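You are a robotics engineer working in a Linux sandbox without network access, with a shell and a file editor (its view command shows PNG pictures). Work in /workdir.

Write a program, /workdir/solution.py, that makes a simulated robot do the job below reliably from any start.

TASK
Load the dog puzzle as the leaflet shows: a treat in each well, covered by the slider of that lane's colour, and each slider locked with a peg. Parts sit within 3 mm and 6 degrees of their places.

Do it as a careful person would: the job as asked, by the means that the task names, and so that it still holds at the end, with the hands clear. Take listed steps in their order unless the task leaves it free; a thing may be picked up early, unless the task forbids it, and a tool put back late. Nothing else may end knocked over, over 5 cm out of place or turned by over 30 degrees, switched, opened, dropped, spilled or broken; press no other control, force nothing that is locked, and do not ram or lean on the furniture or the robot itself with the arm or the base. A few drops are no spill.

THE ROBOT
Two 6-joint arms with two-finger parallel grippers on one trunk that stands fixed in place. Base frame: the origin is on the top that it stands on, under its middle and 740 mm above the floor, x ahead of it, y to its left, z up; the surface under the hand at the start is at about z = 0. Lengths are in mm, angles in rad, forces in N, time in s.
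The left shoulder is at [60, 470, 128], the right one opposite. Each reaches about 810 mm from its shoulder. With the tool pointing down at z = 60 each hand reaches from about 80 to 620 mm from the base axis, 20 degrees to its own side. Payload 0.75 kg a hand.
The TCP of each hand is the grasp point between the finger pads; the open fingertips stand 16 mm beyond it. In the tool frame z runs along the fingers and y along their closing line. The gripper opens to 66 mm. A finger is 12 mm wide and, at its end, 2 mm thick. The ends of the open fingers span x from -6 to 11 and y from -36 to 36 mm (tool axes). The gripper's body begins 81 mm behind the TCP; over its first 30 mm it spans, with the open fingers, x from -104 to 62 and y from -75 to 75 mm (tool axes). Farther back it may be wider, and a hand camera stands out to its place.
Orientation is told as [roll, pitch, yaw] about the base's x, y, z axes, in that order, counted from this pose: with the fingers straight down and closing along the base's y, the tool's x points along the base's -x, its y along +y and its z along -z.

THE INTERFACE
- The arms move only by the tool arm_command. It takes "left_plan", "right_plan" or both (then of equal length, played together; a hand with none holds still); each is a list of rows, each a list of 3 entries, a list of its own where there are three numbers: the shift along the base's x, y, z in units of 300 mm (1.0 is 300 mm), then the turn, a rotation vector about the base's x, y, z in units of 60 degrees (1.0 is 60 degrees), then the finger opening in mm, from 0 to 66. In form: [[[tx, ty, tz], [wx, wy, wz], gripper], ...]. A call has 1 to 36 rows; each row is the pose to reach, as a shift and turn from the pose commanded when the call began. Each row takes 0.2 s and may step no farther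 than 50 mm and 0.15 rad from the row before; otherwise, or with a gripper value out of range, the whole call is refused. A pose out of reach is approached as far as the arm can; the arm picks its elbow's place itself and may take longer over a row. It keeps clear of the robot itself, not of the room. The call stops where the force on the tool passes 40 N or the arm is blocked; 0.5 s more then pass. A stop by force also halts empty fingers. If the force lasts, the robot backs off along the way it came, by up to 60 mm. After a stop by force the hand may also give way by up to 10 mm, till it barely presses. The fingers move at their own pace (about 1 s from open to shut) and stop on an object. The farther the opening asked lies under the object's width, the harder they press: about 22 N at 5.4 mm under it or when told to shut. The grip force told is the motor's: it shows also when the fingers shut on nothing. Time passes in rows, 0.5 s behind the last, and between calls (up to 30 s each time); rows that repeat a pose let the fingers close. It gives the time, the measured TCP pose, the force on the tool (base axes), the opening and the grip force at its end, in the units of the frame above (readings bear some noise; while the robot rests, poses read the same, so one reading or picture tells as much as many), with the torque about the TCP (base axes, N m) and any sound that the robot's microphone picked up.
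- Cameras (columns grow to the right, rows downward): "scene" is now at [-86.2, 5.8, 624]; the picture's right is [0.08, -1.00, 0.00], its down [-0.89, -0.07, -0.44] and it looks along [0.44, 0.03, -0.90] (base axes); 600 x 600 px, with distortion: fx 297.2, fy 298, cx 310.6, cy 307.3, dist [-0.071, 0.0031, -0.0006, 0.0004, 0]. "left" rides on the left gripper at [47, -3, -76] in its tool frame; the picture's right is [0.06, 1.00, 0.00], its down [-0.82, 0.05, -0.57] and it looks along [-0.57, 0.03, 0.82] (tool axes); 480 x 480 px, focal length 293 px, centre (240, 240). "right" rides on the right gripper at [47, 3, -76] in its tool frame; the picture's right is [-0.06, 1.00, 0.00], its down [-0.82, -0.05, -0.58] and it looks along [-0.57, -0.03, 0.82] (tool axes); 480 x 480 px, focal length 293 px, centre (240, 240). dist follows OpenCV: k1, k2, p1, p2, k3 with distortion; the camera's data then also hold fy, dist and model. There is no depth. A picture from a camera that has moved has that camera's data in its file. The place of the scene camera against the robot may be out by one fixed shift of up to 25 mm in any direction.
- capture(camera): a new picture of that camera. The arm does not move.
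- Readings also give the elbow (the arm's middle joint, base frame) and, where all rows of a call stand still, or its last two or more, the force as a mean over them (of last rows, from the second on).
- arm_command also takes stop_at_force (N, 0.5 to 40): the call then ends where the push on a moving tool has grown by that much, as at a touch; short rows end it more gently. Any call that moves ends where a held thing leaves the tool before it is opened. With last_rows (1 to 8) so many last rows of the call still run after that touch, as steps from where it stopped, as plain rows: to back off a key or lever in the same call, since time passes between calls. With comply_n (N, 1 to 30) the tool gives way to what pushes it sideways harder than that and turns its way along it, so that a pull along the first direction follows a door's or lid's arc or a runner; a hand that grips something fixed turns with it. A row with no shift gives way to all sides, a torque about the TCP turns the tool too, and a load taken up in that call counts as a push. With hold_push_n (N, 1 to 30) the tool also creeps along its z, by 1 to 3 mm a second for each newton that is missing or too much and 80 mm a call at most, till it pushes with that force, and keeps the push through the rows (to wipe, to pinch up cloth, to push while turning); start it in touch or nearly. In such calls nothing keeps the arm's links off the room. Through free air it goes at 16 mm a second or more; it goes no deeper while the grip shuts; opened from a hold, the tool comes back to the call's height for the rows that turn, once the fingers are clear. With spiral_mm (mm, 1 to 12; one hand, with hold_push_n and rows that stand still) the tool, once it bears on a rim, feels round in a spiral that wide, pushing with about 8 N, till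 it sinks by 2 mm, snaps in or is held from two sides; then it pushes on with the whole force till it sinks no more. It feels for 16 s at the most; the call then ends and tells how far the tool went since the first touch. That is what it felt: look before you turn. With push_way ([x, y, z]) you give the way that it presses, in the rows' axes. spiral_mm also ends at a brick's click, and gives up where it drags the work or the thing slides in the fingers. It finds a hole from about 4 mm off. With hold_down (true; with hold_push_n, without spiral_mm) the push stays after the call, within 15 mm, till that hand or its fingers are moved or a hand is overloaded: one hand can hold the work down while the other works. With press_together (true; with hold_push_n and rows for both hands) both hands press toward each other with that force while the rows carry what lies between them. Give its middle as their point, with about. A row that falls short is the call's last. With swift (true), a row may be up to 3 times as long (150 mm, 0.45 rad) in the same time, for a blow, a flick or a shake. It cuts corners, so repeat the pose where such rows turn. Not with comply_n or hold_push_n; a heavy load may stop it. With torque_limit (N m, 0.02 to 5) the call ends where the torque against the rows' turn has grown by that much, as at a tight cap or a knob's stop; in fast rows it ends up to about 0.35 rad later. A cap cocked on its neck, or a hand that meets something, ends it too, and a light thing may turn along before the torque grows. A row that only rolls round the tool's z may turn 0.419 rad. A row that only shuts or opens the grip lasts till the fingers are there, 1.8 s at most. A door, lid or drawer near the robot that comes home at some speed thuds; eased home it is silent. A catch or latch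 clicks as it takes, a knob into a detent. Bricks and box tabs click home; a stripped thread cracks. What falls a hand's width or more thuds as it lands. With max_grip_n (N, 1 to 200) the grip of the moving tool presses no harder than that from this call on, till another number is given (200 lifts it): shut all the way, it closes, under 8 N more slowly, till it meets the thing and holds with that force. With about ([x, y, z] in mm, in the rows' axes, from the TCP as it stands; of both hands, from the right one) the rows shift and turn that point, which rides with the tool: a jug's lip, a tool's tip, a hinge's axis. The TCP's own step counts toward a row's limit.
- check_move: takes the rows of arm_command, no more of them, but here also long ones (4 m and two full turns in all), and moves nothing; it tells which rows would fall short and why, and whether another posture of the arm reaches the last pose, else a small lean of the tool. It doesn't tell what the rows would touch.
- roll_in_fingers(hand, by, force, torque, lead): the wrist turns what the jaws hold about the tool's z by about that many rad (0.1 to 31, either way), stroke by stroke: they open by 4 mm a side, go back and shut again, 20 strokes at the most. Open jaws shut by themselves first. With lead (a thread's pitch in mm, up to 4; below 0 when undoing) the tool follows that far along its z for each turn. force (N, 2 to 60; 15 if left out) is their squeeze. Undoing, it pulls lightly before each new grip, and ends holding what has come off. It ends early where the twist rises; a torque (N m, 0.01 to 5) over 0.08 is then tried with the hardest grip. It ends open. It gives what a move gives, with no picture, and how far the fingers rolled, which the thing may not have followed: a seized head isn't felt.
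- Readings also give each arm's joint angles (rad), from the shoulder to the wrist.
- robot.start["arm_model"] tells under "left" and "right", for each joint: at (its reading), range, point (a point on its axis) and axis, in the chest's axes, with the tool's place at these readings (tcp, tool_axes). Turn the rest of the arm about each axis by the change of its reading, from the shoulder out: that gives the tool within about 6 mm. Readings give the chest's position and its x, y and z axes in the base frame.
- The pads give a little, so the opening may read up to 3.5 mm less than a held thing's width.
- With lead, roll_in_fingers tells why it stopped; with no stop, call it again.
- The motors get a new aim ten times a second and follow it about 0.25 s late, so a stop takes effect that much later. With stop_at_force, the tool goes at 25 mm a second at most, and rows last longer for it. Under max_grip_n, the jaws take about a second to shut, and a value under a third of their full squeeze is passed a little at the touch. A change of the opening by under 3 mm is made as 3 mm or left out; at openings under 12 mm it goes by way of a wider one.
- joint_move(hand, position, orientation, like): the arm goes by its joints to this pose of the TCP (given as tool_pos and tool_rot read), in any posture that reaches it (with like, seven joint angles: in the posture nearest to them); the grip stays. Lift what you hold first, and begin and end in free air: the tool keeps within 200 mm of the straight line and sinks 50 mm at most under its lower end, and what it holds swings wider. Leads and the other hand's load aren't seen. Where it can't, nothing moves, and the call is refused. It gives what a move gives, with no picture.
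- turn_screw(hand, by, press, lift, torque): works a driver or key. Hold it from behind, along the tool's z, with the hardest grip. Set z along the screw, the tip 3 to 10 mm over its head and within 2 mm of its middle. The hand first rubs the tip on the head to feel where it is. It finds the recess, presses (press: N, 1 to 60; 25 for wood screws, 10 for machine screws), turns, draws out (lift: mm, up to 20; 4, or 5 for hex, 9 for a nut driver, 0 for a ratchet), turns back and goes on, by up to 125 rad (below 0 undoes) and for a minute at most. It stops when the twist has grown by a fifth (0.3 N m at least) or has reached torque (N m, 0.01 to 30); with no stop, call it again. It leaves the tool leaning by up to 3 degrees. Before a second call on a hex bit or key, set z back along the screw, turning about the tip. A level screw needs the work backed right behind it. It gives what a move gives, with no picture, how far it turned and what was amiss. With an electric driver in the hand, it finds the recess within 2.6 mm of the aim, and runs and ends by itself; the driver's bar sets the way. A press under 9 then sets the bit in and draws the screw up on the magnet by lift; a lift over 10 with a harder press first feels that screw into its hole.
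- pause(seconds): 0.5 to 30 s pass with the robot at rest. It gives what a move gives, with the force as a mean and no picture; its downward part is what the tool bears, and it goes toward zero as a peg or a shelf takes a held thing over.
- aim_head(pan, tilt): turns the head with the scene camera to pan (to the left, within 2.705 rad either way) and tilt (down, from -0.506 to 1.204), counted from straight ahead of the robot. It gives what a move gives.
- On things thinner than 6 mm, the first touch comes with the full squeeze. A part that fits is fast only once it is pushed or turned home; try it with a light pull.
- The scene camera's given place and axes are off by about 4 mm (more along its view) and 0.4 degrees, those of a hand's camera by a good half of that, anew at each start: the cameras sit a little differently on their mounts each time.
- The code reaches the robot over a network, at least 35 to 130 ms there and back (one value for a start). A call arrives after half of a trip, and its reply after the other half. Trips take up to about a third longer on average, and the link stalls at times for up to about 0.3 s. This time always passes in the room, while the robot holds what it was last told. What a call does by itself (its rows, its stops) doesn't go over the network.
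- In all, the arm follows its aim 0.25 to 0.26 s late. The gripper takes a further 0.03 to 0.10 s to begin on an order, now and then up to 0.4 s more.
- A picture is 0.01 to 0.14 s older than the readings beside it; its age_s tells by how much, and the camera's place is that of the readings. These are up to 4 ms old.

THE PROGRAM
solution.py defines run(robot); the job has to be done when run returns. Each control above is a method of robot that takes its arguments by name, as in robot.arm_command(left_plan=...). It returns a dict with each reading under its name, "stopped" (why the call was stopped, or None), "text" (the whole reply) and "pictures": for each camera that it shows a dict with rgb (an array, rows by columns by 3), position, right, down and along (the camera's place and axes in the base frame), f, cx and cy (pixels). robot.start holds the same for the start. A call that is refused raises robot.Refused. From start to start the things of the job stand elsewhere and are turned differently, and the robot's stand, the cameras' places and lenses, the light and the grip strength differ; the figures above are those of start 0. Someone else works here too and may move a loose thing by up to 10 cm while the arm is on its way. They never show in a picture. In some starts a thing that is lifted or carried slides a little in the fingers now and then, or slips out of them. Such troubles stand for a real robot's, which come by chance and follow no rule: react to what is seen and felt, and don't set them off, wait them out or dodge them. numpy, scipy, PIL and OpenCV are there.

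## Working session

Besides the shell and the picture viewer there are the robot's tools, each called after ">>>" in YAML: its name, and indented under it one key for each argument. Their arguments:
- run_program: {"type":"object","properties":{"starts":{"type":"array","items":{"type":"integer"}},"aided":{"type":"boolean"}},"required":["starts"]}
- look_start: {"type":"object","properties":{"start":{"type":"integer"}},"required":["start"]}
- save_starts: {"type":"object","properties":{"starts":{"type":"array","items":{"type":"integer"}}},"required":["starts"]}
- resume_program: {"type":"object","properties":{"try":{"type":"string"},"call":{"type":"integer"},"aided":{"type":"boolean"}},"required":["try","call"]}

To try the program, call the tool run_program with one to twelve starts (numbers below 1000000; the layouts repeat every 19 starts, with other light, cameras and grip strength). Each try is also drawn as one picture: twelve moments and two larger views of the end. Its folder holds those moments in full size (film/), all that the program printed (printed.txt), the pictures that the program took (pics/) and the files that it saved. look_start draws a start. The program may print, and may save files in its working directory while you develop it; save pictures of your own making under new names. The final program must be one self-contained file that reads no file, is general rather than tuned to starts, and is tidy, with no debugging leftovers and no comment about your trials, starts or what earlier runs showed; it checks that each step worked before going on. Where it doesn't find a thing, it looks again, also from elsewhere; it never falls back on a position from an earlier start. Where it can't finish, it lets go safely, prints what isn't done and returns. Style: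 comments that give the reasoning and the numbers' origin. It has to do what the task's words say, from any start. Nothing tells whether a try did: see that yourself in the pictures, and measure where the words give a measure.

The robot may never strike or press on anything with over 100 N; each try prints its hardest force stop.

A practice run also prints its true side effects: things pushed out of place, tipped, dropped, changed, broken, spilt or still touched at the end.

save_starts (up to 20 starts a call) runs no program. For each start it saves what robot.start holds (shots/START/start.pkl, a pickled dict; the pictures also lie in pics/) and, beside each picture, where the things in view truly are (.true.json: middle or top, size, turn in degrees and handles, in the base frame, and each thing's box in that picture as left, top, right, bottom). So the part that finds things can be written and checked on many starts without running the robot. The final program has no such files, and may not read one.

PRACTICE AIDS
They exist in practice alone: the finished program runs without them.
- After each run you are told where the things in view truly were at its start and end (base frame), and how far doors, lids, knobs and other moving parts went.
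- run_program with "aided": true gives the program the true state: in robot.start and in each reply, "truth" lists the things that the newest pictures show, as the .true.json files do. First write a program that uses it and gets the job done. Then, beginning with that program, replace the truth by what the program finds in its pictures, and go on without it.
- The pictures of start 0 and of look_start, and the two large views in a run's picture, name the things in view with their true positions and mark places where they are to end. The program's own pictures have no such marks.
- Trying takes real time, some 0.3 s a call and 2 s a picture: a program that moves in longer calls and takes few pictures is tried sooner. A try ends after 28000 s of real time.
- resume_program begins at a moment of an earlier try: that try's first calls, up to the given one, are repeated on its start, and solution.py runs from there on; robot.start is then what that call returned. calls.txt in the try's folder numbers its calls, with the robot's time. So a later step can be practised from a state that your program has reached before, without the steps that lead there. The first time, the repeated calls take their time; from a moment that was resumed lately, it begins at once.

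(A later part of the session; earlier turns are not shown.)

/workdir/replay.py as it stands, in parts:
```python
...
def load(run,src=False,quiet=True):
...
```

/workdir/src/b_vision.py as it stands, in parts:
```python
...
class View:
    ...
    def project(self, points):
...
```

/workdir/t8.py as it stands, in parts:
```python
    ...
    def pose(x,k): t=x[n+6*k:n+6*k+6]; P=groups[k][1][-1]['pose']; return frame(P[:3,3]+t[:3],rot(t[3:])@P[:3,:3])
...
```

```bash
cd /workdir && cat src/g_job.py; cat devwrap.py src/devwrap.py 2>/dev/null
```

```text
# --------------------------------------------------------------------------
# The job
# --------------------------------------------------------------------------
TRAVEL_Z = 95.0         # for the lowest point of hand and load: the pegs stand 80 high
AWKWARD = 2.0           # a plan that costs more is weighed against a hand-over


class Job:
    def __init__(self, robot):
        self.robot = robot
        self.arms = [Arm(robot, side) for side in ("left", "right")]
        self.scene_shift = np.zeros(3)      # true place of the scene camera less the told one
        self.board = self.leaflet = self.block = None
        self.loaded = []                    # the parts that are in their places
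        self.misses = []                    # places where a close look found nothing
        self.resting = None                 # where the part in work was left for the other hand

    # ---- looking

    def survey(self):
        """A picture from the head, with the arms out of the way; brings the big things up to date."""
        for arm in self.arms:
            arm.park()
        picture = self.robot.capture(camera="scene")["pictures"]["scene"]
        view = View(picture, frame(self.scene_shift) @ camera_pose(picture))
        for board in spot_board(view):
            if self.board is None or np.abs(at(board, BOARD_MARKS) - at(self.board, BOARD_MARKS)).max() > 6:
                self.board = board
        if self.board is None:
            raise Setback("the board is not in sight")
        self.leaflet = next(iter(spot_leaflet(view)), self.leaflet)
        self.block = None
        self.block = next(iter(spot_block(self.table_part(view))), None)
        return view

    def table_part(self, view):
        """The view without the big things, whose colours could pass for a part's."""
        view = copy.copy(view)
        for body, pose in ((BOARD_BODY, self.board), (LEAFLET_BODY, self.leaflet), (BLOCK_BODY, self.block)):
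            if pose is not None:
                view.blocked = view.blocked | view.covered([body], pose, 2)
        return view

    def calibrate(self):
        self.survey()
        seen_from_head, board, sightings = self.board, self.board, []
        for arm in self.arms:
            middle, mounts = np.r_[board[:2, 3], FLOOR_Z], []
            for count, (roll, distance) in enumerate(((0, 260), (0.9, 220), (-0.9, 220), (0, 190))):
                goal = arm.hanging(middle, roll)
                goal[:3, 3] = middle - goal[:3, :3] @ at(arm.mount, (0, -0.1 * distance, distance))
                arm.travel(arm.leant_into_reach(goal, middle), 130)
                view = arm.look()
                seen = inverse(view.pose) @ sight_board_roughly(view, board, 0.03 if count else 0.1)
                mounts.append(measure_mount(arm, view))
                places, shares = map(np.array, zip(*mounts))
                arm.mount = frame(places[shares > shares.max() - 0.08].mean(axis=0), arm.mount[:3, :3])
                sightings.append((arm, arm.joints, seen))
                errors, board, misfit = solve_zero_errors(self.arms, sightings, seen_from_head)
                if misfit > 1.2:
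                    raise Setback("the views of the board disagree")
                for each in self.arms:
                    each.zero_errors = errors[each]
            arm.park()
        self.board = board
        self.scene_shift = self.scene_shift + (board - seen_from_head)[:3, 3]

    def sight_board(self, view, others=(), search=6):
        """The board as this view shows it, so that what is measured in the same view relates to it exactly."""
        mask = np.zeros_like(view.blocked)
        for shape, pose in [(part.shape, self.board @ part.stations[-1]) for part in self.loaded] + list(others):
            mask |= view.covered(shape.bodies, pose, 3)
        eye = at(inverse(self.board), view.pose[:3, 3])
        board, share = fit(view, BOARD, self.board, (4, 4, 1, 0.005, 0.005, 0.02), search, mask=mask,
                           pivot=(*eye[:2], FLOOR_Z))
        if share < 0.45:
            raise Setback("the board is not where it was")
        self.board = upright(*board[:2, 3], 0, yaw_of(board))
        return board

    def spot(self, part, view):
        """Rough poses of the loose parts of this kind that the view shows."""
        if isinstance(part, Treat):
            return spot_treats(self.table_part(view))
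        if isinstance(part, Slider):
            return spot_sliders(self.table_part(view), part.lane)
        return [] if self.block is None else spot_pegs(view, self.block)

    def find(self, part, view):
        guesses = ([] if self.resting is None else [self.resting]) + self.spot(part, view)
        for guess in guesses:
            if all(gap(guess, miss) > 15 for miss in self.misses):
                return guess
        self.misses = []
        raise Setback(f"no loose {part.kind} is in sight")

    def sight_part(self, view, part, guess, search, spins=(0,)):
        """The exact pose of a part that stands near the guess, or None."""
        in_block = isinstance(part, Peg) and guess[2, 3] < HOLE_Z - 1
        shape = Seated(part.shape, self.board, BLOCK_H + 2 if in_block else 0.0)
        pose, share = max((fit(view, shape, guess @ spin, part.slack, search, pivot=part.grip_point)
                           for spin in turns(spins)), key=lambda found: found[1])
        return pose if share > 0.5 else None

    def sight_held(self, arm, view, part, held):
        """The part's pose in the tool frame; it may have slid since it was last seen."""
        if not part.width - 4.5 < arm.opening < part.width + 3:
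            raise Setback(f"the {part.kind} is no longer between the fingers")
        guess = arm.pose @ held
        view = view.unblocked() if isinstance(part, Peg) else view      # the fingers hide nothing of a peg
        pose, share = fit(view, part.shape, guess, part.slip, 8, guess[:3, :3], pivot=part.grip_point)
        seen = inverse(arm.pose) @ pose
        print('   held', part.kind, '%.2f' % share, at(seen, part.grip_point), np.degrees(rot_vector(seen[:3, :3] @ held[:3, :3].T)))
        return seen if share > 0.5 else held

    # ---- fetching

    def resting_place(self, part, view):
        """A place that both arms reach, for one to leave the part there for the other."""
        if isinstance(part, Peg):
            taken = [other.lane for other in self.loaded + [part] if isinstance(other, Peg)]
            places = [self.board @ Peg(lane).stations[0] for lane in LANES if lane not in taken]
        else:
            places = [upright(x, y, 0) for x, y in bare_places(view, DISC_R + 20) if np.hypot(x, y) > 150]
        return min(places, default=None,
                   key=lambda place: max(np.linalg.norm(place[:3, 3] - arm.shoulder) for arm in self.arms))

    def plan(self, part, source, rest):
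        """The next leg for the part: to its place if that can be done well, else to the resting place."""
        stations = [self.board @ station for station in part.stations]
        direct = plan_carry(self.arms, part, source, stations, part.put_turns, self.leaflet)
        if direct.cost > AWKWARD and rest is not None and gap(source, rest) > 30:
            first = plan_carry(self.arms, part, source, [rest], part.pick_turns, self.leaflet)
            second = plan_carry(self.arms, part, rest, stations, part.put_turns, self.leaflet)
            if first.cost + second.cost + 1 < direct.cost:
                return first, rest
        if direct.arm is None:
            raise Setback(f"no arm can bring the {part.kind} to its place")
        return direct, None

    def look_closely(self, part, guess):
        """Measure the part from above with the hand that reaches it best."""
        _, arm, hold, turn, _ = plan_carry(self.arms, part, guess, [guess], part.pick_turns, self.leaflet)
        if arm is None:
            self.misses.append(guess)
            raise Setback(f"the {part.kind} is out of reach")
        arm.order = part.gape
        over = guess @ turn @ hold
        arm.travel(raised(over, max(TRAVEL_Z + FINGERTIP - over[2, 3], 45)), TRAVEL_Z + FINGERTIP)
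        pose = self.sight_part(arm.look(), part, guess, 26, (0, 30, 60) if isinstance(part, Treat) else (0,))
        if pose is None:
            self.misses.append(guess)
            raise Setback(f"the {part.kind} is not where it seemed to be")
        return pose

    def pick(self, part, source, plan):
        """Grip the part and lift it clear; gives its pose in the tool frame."""
        arm, hold, source = plan.arm, plan.hold, source @ plan.pick_turn
        for other in set(self.arms) - {arm}:
            other.park()
        arm.order = part.gape
        arm.travel(raised(source @ hold, HOVER), TRAVEL_Z + FINGERTIP)
        for _ in range(2):                  # the second look, with the fingers round it, shows that it is still there
            source = self.sight_part(arm.look(), part, source, 8)
            if source is None:
                raise Setback(f"the {part.kind} is no longer there")
            arm.settle(source @ hold, 1.0, step=12)
        arm.grip(0, part.force)
        if not part.width - 4.5 < arm.opening < part.width + 3:
            raise Setback(f"the fingers closed to {arm.opening} mm on the {part.kind}")
        held = inverse(arm.pose) @ source
        held[1, 3] -= at(held, part.grip_point)[1]          # the fingers have centred it
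        arm.move(raised(arm.pose, HOVER), step=6)
        return self.sight_held(arm, arm.look(), part, held)

    # ---- placing

    def aim(self, arm, part, held, station):
        """Bring the part just over a station (board frame).  Gives the board and the held pose as last seen."""
        board, height = self.board, TRAVEL_Z + held[2, 3]
        for z, tolerance in ((TRAVEL_Z - 20, 2.0), (part.clear, 1.0)):
            goal = raised(board @ station, z - station[2, 3]) @ inverse(held)
            if z > part.clear:
                arm.travel(goal, height)
            else:
                arm.settle(goal, tolerance, held[:3, 3], step=12)
            view = arm.look()
            held = self.sight_held(arm, view, part, held)
            board = self.sight_board(view, [(part.shape, arm.pose @ held)], 16 if z > part.clear else 4)
        return board, held

    def let_go(self, arm, part, opening):
        arm.grip(opening)
        arm.move(arm.leant_into_reach(raised(arm.pose, HOVER + 10)), step=10)

    def lower(self, arm, part, held, seat, play):
        """Let the part down from just over its seat; True if it went in rather than bearing on the rim."""
        over = raised(seat, part.clear - 1.5 - seat[2, 3]) @ inverse(held)
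        arm.settle(over, play, held[:3, 3], step=6)
        goal = raised(over, -9)
        arm.move(goal, step=2)
        short = arm.pose[2, 3] - goal[2, 3]
        print('   lower', part.kind, 'short %.1f' % short, 'tip', at(inverse(seat) @ arm.pose, held[:3, 3]))
        return short < 2.5

    def place(self, arm, part, held, station):
        for _ in range(4):
            board, held = self.aim(arm, part, held, station)
            if self.lower(arm, part, held, board @ station, 0.5):
                break
        else:
            raise Setback(f"the {part.kind} would not go in")
        arm.move(board @ station @ inverse(held), step=3)
        print('   seated', at(inverse(board @ station) @ arm.pose, held[:3, 3]))
        return board, held

    def check(self, arm, part, station):
        """Where the part lies against its station (in the board's axes), or None."""
        view = arm.look()
        board = self.sight_board(view, [(part.shape, self.board @ station)])
        pose, share = fit(view, Seated(part.shape, board), board @ station, part.slack, 6,
                          pivot=part.grip_point)
        pose = inverse(board) @ pose
        print('   check', part.name, 'share %.2f' % share, (pose - station)[:3, 3], np.degrees(rot_vector(pose[:3, :3] @ station[:3, :3].T)))
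        return pose

    def slide_home(self, arm, part, held, board, turn):
        """Free in the opened fingers, the disc lies flat and follows the lane as one finger pushes its knob."""
        arm.grip(part.width + 10)
        home = board @ part.stations[-1] @ turn @ inverse(held)
        across = home[:3, 1] * np.sign(home[:3, 1] @ board[:3, 1])
        home[:3, 3] += across * (arm.opening / 2 - KNOB_R) + 1.0 * board[:3, 1]
        arm.move(home, step=6)
        self.check(arm, part, part.stations[-1])
        arm.move(frame(-4 * across) @ home, step=4)

    def work_on(self, part):
        view = self.survey()
        source = self.look_closely(part, self.find(part, view))
        plan, rest = self.plan(part, source, self.resting_place(part, view))
        print(' ' + part.name, plan.arm.side, 'cost %.1f' % plan.cost, source[:3, 3], 'rest', None if rest is None else rest[:3, 3])
        arm = plan.arm
        held = self.pick(part, source, plan)
        self.resting = None
        if rest is not None:
            if isinstance(part, Peg):
                self.place(arm, part, held, inverse(self.board) @ rest @ plan.put_turn)
            else:
                goal = rest @ plan.put_turn @ inverse(held)
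                arm.travel(raised(goal, 15), TRAVEL_Z + held[2, 3])
                arm.move(goal, step=3)
            self.let_go(arm, part, part.gape)
            self.resting = rest
            return
        board, held = self.place(arm, part, held, part.stations[0] @ plan.put_turn)
        if isinstance(part, Slider):
            self.slide_home(arm, part, held, board, plan.put_turn)
        self.let_go(arm, part, part.width + (5 if isinstance(part, Treat) else 12))
        self.check(arm, part, part.stations[-1])
        self.loaded.append(part)

    def withdraw(self):
        for arm in self.arms:
            arm.grip(40)
            arm.park()

    def run(self):
        self.calibrate()
        for kind in (Treat, Slider, Peg):
            # The lanes farthest from the left arm come first, which keeps a near hole free for a hand-over.
            for part in sorted(map(kind, LANES), key=lambda part: at(self.board, (part.x, 0, 0))[1]):
                for _ in range(3):
                    try:
                        self.work_on(part)
                    except Setback as setback:
                        print("SETBACK", part.name, setback)
                        return
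                    if part in self.loaded:
                        break
        for arm in self.arms:
            arm.park()


def run(robot):
    Job(robot).run()

# ===== development wrapper (not part of the final program) =====
_run, _fit, _follow = run, fit, Arm.follow
_LOG = []
class _Recorder:
    def __init__(s, robot):
        s._r, s.start, s.Refused = robot, robot.start, robot.Refused
        _LOG.append(('start', {}, robot.start))
    def __getattr__(s, name):
        def call(**kw):
            try:
                reply = getattr(s._r, name)(**kw)
            except s.Refused as e:
                _LOG.append((name, kw, ('refused', str(e)))); raise
            _LOG.append((name, kw, reply))
            return reply
        return call
def run(robot):
    import pickle, traceback, builtins
    trace = open('trace.txt', 'w')
    def _print(*a):
        builtins.print(len(_LOG) - 1, *a, file=trace)
        if not str(a[0]).startswith(' '): builtins.print(len(_LOG) - 1, *a)
    _run.__globals__['print'] = _print
    np.set_printoptions(suppress=True, precision=2, linewidth=170)
    try:
        _run(_Recorder(robot))
    except Exception:
        traceback.print_exc()
    trace.close()
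    pickle.dump(_LOG, open('log.pkl', 'wb'))
```

```bash
cd /workdir && cat replay.py tr.py; ls runs; ls runs/009_start1 runs/009_start17 | head -40; cat runs/009_start1/trace.txt | head -120
```

```text
"""replay.py RUN : runs that try's own solution.py (or src with SRC=1) against its recorded replies and keeps every fit."""
import sys,os,glob,pickle,json,traceback,io,contextlib
import numpy as np, cv2
import vdev
from vdev import overlay,show
class End(BaseException): pass
class Replay:
    class Refused(Exception): pass
    def __init__(s,log): s.log=log; s.start=log[0][2]; s.i=0; s.warned=False
    def __getattr__(s,name):
        def call(**kw):
            s.i+=1
            if s.i>=len(s.log) or s.log[s.i][0]!=name: raise End(f'replay ends at {s.i} ({name})')
            r=s.log[s.i][2]
            if isinstance(r,tuple): raise s.Refused(r[1])
            return r
        return call
def caller():
    f=sys._getframe(2)
    while f.f_code.co_name[0]=='<' and f.f_back: f=f.f_back
    return f.f_code.co_name
def load(run,src=False,quiet=True):
    d=glob.glob(f'/workdir/runs/{run}*')[0]
    log=pickle.load(open(d+'/log.pkl','rb'))
    code=''.join(open(f).read() for f in sorted(glob.glob('/workdir/src/*.py'))) if src else open(d+'/solution.py').read().split('# ===== development')[0]
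    G={}; exec(code,G); R=Replay(log); fits=[]; moves=[]; f0=G['fit']; m0=G['Arm'].follow; jobs=[]
    def fit(view,shape,guess,sigma,search=0,*a,**k):
        p,sh=f0(view,shape,guess,sigma,search,*a,**k)
        fits.append(dict(i=R.i,view=G['copy'].copy(view),shape=shape,guess=guess,pose=p,share=sh,mask=k.get('mask'),by=caller())); return p,sh
    def follow(arm,path,*a,**k):
        rec=dict(i0=R.i,side=arm.side,q0=arm.joints,c0=arm.command,goal=path[-1],n=len(path),extra=arm.extra_lag,by=[sys._getframe(j).f_code.co_name for j in (2,3)],ze=arm.zero_errors)
        try: return m0(arm,path,*a,**k)
        finally: rec.update(i=R.i,q=arm.joints,c=arm.command,pose=arm.pose,wanted=arm.backward(path[-1])-arm.zero_errors,sag=arm.sag(arm.joints)); moves.append(rec)
    G['fit']=fit; G['Arm'].follow=follow; j0=G['Job'].__init__
    def ji(s,*a): j0(s,*a); jobs.append(s)
    G['Job'].__init__=ji
    out=io.StringIO()
    try:
        with contextlib.redirect_stdout(out if quiet else sys.stdout): G['run'](R)
    except End as e: print(e)
    except Exception as e: print('EXC',repr(e),'at',R.i) if quiet else traceback.print_exc()
    return dict(G=G,log=log,fits=fits,moves=moves,job=jobs[0],dir=d)
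def pic(f,crop=None,scale=1,label=True):
    v=f['view']; c=None
    if crop:
        pts=f['shape'].outline(v,f['pose'])[0]
        c=(v.project(pts.mean(0) if len(pts) else f['pose'][:3,3]),crop)
    im=overlay(v,[(f['shape'],f['pose'])],scale,f['mask'],flip=v.rgb.shape[0]==480,crop=c)
    cv2.putText(im,'%d %s %.2f'%(f['i'],f['by'],f['share']),(3,14),0,.5,(255,255,0),1)
    return im
if __name__=='__main__':
    if len(sys.argv)>2 and os.path.exists('/workdir/v/m.png'): os.remove('/workdir/v/m.png')
    D=load(sys.argv[1],bool(os.environ.get('SRC')))
    F=D['fits']
    if len(sys.argv)>2:
        a,b=map(int,sys.argv[2].split(':')); best={}
        for f in F:
            k=(f['i'],f['by'],type(f['shape']).__name__)
            if a<=f['i']<=b and (k not in best or f['share']>best[k]['share']): best[k]=f
        only=sys.argv[3].split(',') if len(sys.argv)>3 else None
        L=[f for f in best.values() if not only or any(o in f['by'] for o in only)][:12]
        cr=int(os.environ.get('CROP',0))
        show([pic(f,cr or None,2 if cr else 1) for f in L],min(4,len(L)),size=380)
    else:
        best={}
        for f in F: k=(f['i'],f['by']); best[k]=max(best.get(k,0),f['share'])
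        print(' '.join('%d:%s:%.0f'%(i,b.split('_')[-1][:5],100*v) for (i,b),v in best.items() if i>27))
import pickle,sys,glob,numpy as np
from vdev import tool_read,yaw_of
L=pickle.load(open(glob.glob(f'runs/{sys.argv[1]}*')[0]+'/log.pkl','rb')); name=sys.argv[2]; a,b=map(int,sys.argv[3].split(':'))
last=None; w=None
for i,(n,k,r) in enumerate(L):
    if n=='arm_command': h='left' if 'left_plan' in k else 'right'; w=(r[h+'_grip_width'],round(np.degrees(yaw_of(tool_read(r,h)))%180,1),r[h+'_tool_pos'][2])
    if a<=i<=b and n=='capture' and k['camera']!='scene':
        T=[t for t in r['truth'] if name in t['name']]
        P=r['pictures'][k['camera']]['position']
        if T: t=min(T,key=lambda t:np.linalg.norm(np.subtract(t['centre'],P))); print(i,w,t['centre'],t['yaw'],t['tilt'])
002_start6
003_start8
004_start13
005_start18
006_start12
006_start13
006_start2
006_start6
007_start17
008_start17
009_start1
009_start17
runs/009_start1:
calls.txt
film
film.png
log.pkl
pics
printed.txt
solution.py
trace.txt

runs/009_start17:
calls.txt
film
film.png
log.pkl
pics
printed.txt
solution.py
trace.txt
33  treat in the blue lane left cost 0.1 [151.26 237.71   4.01] rest None
49    held treat 0.97 [ 2.25  0.09 10.51] [ 0.37  0.08 -0.03]
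53    held treat 0.50 [ 2.23  0.07 10.46] [ 0.39  0.13 -0.11]
57    held treat 0.56 [2.52 0.02 9.92] [ 1.14  0.66 -0.2 ]
63    lower treat short 1.9 tip [ 0.04 -0.9  17.39]
64    seated [0.82 0.39 4.8 ]
67    check treat in the blue lane share 0.36 [ 0.91  3.7  -0.06] [0.   0.01 2.12]
74  treat in the yellow lane left cost 0.0 [180.46 185.28   4.05] rest None
88    held treat 0.95 [ 3.32  0.06 14.76] [-0.08  1.4   0.64]
92    held treat 0.64 [ 2.53  0.02 16.03] [0.03 0.33 0.08]
97    held treat 0.62 [ 3.1  -0.07 14.91] [ 0.39  1.37 -0.09]
103    lower treat short 0.5 tip [-0.04  1.59 16.71]
104    seated [ 0.49 -0.26  0.91]
107    check treat in the yellow lane share 0.22 [ 1.94  2.51 -0.05] [ -0.01  -0.03 -10.49]
115  treat in the red lane left cost 0.1 [209.21 132.77   4.  ] rest None
129    held treat 0.97 [ 4.15 -0.01 13.16] [-0.37  2.2  -0.3 ]
133    held treat 0.67 [ 3.41  0.03 14.46] [0.32 0.67 0.13]
135    held treat 0.57 [ 3.79 -0.12 13.64] [0.43 1.2  0.05]
138    lower treat short 0.4 tip [-0.56 -0.35 16.82]
139    seated [-0.95 -0.24  0.82]
142    check treat in the red lane share 0.24 [ 5.08  2.83 -0.07] [0.01 0.02 4.07]
149  slider in the blue lane right cost 0.1 [ 310.01 -299.33    0.7 ] rest None
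166    held slider 0.87 [2.22 0.08 1.39] [ 0.43 -1.01  0.  ]
170    held slider 0.77 [2.28 0.01 1.41] [-0.23  0.2  -0.  ]
176    held slider 0.79 [2.26 0.05 1.31] [0.12 0.07 0.  ]
178    lower slider short 0.6 tip [0.31 0.51 3.09]
179    seated [0.73 0.6  1.69]
182    check slider in the blue lane share 0.85 [-1.68 -1.11  0.58] [-0.  0.  0.]
186    check slider in the blue lane share 0.83 [-0.95 -0.31 -0.55] [ 0.01 -0.   -0.  ]
192  slider in the yellow lane right cost 0.1 [ 313.91 -176.85    0.74] rest None
206    held slider 0.91 [ 2.58 -0.04  0.54] [-0.05 -0.96  0.  ]
210    held slider 0.71 [2.61 0.19 0.44] [ 0.57 -0.08  0.01]
215    held slider 0.80 [2.69 0.06 0.35] [-0.24  0.   -0.  ]
221    lower slider short 1.5 tip [-0.    0.18  4.18]
222    seated [ 0.17 -0.45  1.66]
225    check slider in the yellow lane share 0.78 [-0.09 -0.46 -1.13] [ 0.03 -0.12 -0.  ]
229    check slider in the yellow lane share 0.94 [-0.69 -0.28 -0.7 ] [0.   0.01 0.  ]
235  slider in the red lane right cost 0.5 [ 352.26 -406.61    0.8 ] rest None
246    held slider 1.00 [ 1.86 -0.15  0.71] [-0.11 -0.94 -0.  ]
251    held slider 0.76 [ 1.72 -0.06  0.85] [-0.    0.19 -0.  ]
256    held slider 0.82 [ 1.21 -0.21  1.49] [-0.67  1.42 -0.01]
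262    lower slider short 0.8 tip [0.76 0.23 2.68]
263    seated [ 1.14  0.73 -0.03]
266    check slider in the red lane share 0.78 [ 0.92  0.13 -0.67] [ 0.07 -0.1  -0.  ]
270    check slider in the red lane share 0.79 [ 1.54  0.34 -0.19] [-0.03  0.01  0.  ]
276  peg in the blue lane left cost 0.3 [353.66 245.87   5.39] rest None
288    held peg 0.63 [0.99 0.52 2.29] [ 0.4  -0.5  -3.22]
292    held peg 0.56 [1.27 0.69 1.58] [ 0.26 -0.3  -2.64]
298    held peg 0.57 [1.05 0.69 2.32] [ 0.    0.2  -1.06]
304    lower peg short -0.5 tip [ 0.43  0.08 18.13]
305    seated [ 0.09 -0.49  3.61]
308    check peg in the blue lane share 0.90 [ 1.35 -0.23  0.52] [ 0.08 -0.27 -6.93]
314  peg in the yellow lane left cost 0.4 [338.58 183.13   5.2 ] rest None
326    held peg 0.57 [ 1.2  -0.49  3.4 ] [-0.37  0.45  2.32]
330    held peg 0.55 [ 1.22 -0.96  7.59] [-0.66 -1.13  3.8 ]
332    held peg 0.60 [ 0.34 -1.08  9.4 ] [0.05 0.18 2.85]
338    lower peg short 0.6 tip [ 0.03  0.25 19.63]
339    seated [ 1.49 -0.2   1.74]
342    check peg in the yellow lane share 0.75 [1.51 0.21 0.59] [ 0.05 -0.25  8.48]
348  peg in the red lane left cost 0.6 [323.46 119.82   5.31] rest None
360    held peg 0.63 [ 2.71 -0.3   4.01] [-0.06 -1.03  2.89]
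364    held peg 0.58 [ 2.28 -0.85  7.33] [-0.71 -0.51  3.82]
366    held peg 0.50 [ 1.59 -1.15 10.59] [-0.28 -0.04  2.74]
372    lower peg short 0.4 tip [ 0.88 -0.49 20.14]
373    seated [ 0.58 -0.72  0.95]
376    check peg in the red lane share 0.80 [2.38 0.09 0.6 ] [ 0.12 -0.36  5.91]
```

View /workdir/start0/pics/000_scene.png

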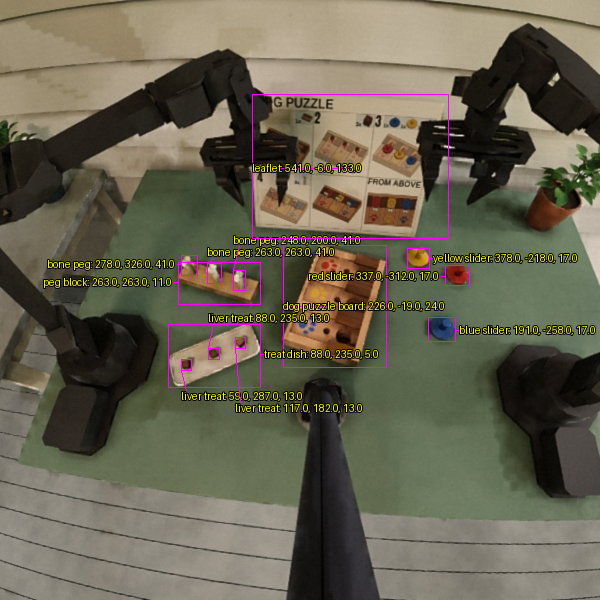

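```bash
cd /workdir && cat vdev.py | head -70; cat > t10.py <<'E'
from replay import *
D=load('009_start[1]')
F={f['i']:f for f in D['fits'] if f['by']=='sight_held'}
ims=[]
for i in (326,330,332,49,53,57):
    v=F[i]['view']; im=(255*(v.rgb/255)**0.6).astype(np.uint8)[::-1,::-1]
    c=479-v.project(F[i]['pose'][:3,3]+[0,0,30 if i>300 else 8]); x,y=int(c[0]),int(c[1])
    ims.append(cv2.resize(im[y-90:y+110,x-80:x+80],None,fx=2,fy=2))
cv2.imwrite('v/m.png',np.vstack([np.hstack(ims[:3]),np.hstack(ims[3:])])[:,:,::-1])
E
python3 t10.py
```

```text
import glob,pickle,json
exec(''.join(open(f).read() for f in sorted(glob.glob('/workdir/src/*.py'))))
np.set_printoptions(suppress=True,precision=2,linewidth=170)
def tool_read(r,h): return frame(r[h+'_tool_pos'],Rotation.from_euler('xyz',r[h+'_tool_rot']).as_matrix()@TOOL_DOWN)
def overlay(view,items,scale=2,mask=None,flip=True,crop=None):
    im=cv2.resize(view.rgb.clip(0,255).astype(np.uint8),None,fx=scale,fy=scale,interpolation=cv2.INTER_CUBIC)
    m=view.blocked if mask is None else view.blocked|mask
    cs,_=cv2.findContours(cv2.resize(m,None,fx=scale,fy=scale,interpolation=cv2.INTER_NEAREST),cv2.RETR_LIST,cv2.CHAIN_APPROX_SIMPLE); cv2.drawContours(im,cs,-1,(255,0,255),1)
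    for shape,T in items:
        X,n,c=shape.outline(view,T); u=view.project(X); ok=view.shows(u)
        if not ok.any(): continue
        o,f=find_edges(view,u[ok],n[ok],c[ok],2)
        for p,g in zip(u[ok],f&(abs(o)<1)): cv2.circle(im,tuple(((p+.5)*scale-.5).round().astype(int).tolist()),1,(0,255,255) if g else (255,0,0),-1)
    if crop is not None:
        c,r=crop; x,y=np.clip(c,r,im.shape[0]/scale-r).astype(int); im=im[(y-r)*scale:(y+r)*scale,(x-r)*scale:(x+r)*scale]
    return np.ascontiguousarray(im[::-1,::-1] if flip else im)
def show(ims,cols,f='/workdir/v/m.png',size=None):
    if size: ims=[cv2.resize(i,(size,size),interpolation=cv2.INTER_AREA) for i in ims]
    ims=list(ims)+[np.zeros_like(ims[0])]*(-len(ims)%cols)
    cv2.imwrite(f,np.vstack([np.hstack(ims[i:i+cols]) for i in range(0,len(ims),cols)])[...,::-1])
```

View /workdir/v/m.png

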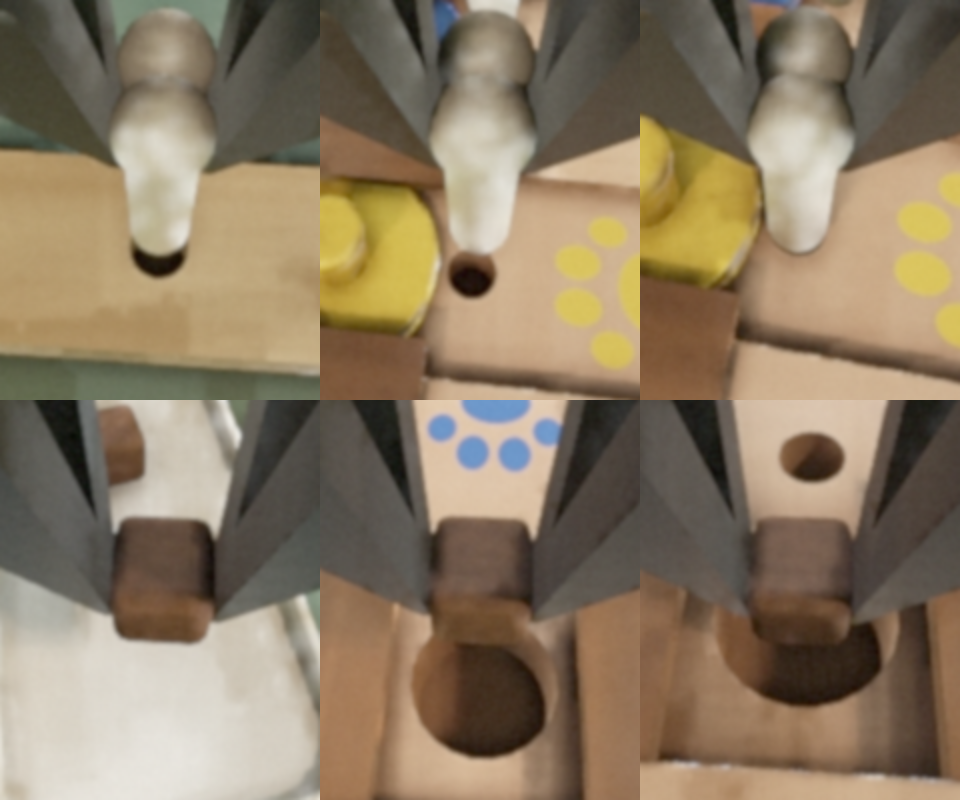

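```bash
cd /workdir && cat > t10.py <<'E'
from replay import *
ims=[]
for run in ('009_start[1]','009_start17'):
  D=load(run)
  F=[f for f in D['fits'] if f['by']=='check'][:3]
  for f in F:
    v=f['view']; im=(255*(v.rgb/255)**0.6).astype(np.uint8)[::-1,::-1]
    c=479-v.project(f['guess'][:3,3]+[0,0,17]); x,y=int(c[0]),int(c[1])
    ims.append(cv2.resize(im[y-55:y+55,x-55:x+55],None,fx=2.6,fy=2.6))
    print(f['i'],v.pose[:3,3]-f['guess'][:3,3])
cv2.imwrite('v/m.png',np.vstack([np.hstack(ims[:3]),np.hstack(ims[3:])])[:,:,::-1])
E
python3 t10.py
```

```text
67 [ -0.45  43.18 147.6 ]
107 [  0.65  48.24 143.83]
142 [  1.65  50.42 142.6 ]
66 [  3.37  44.95 147.51]
99 [  1.54  45.34 146.63]
135 [  2.71  47.25 146.06]
```

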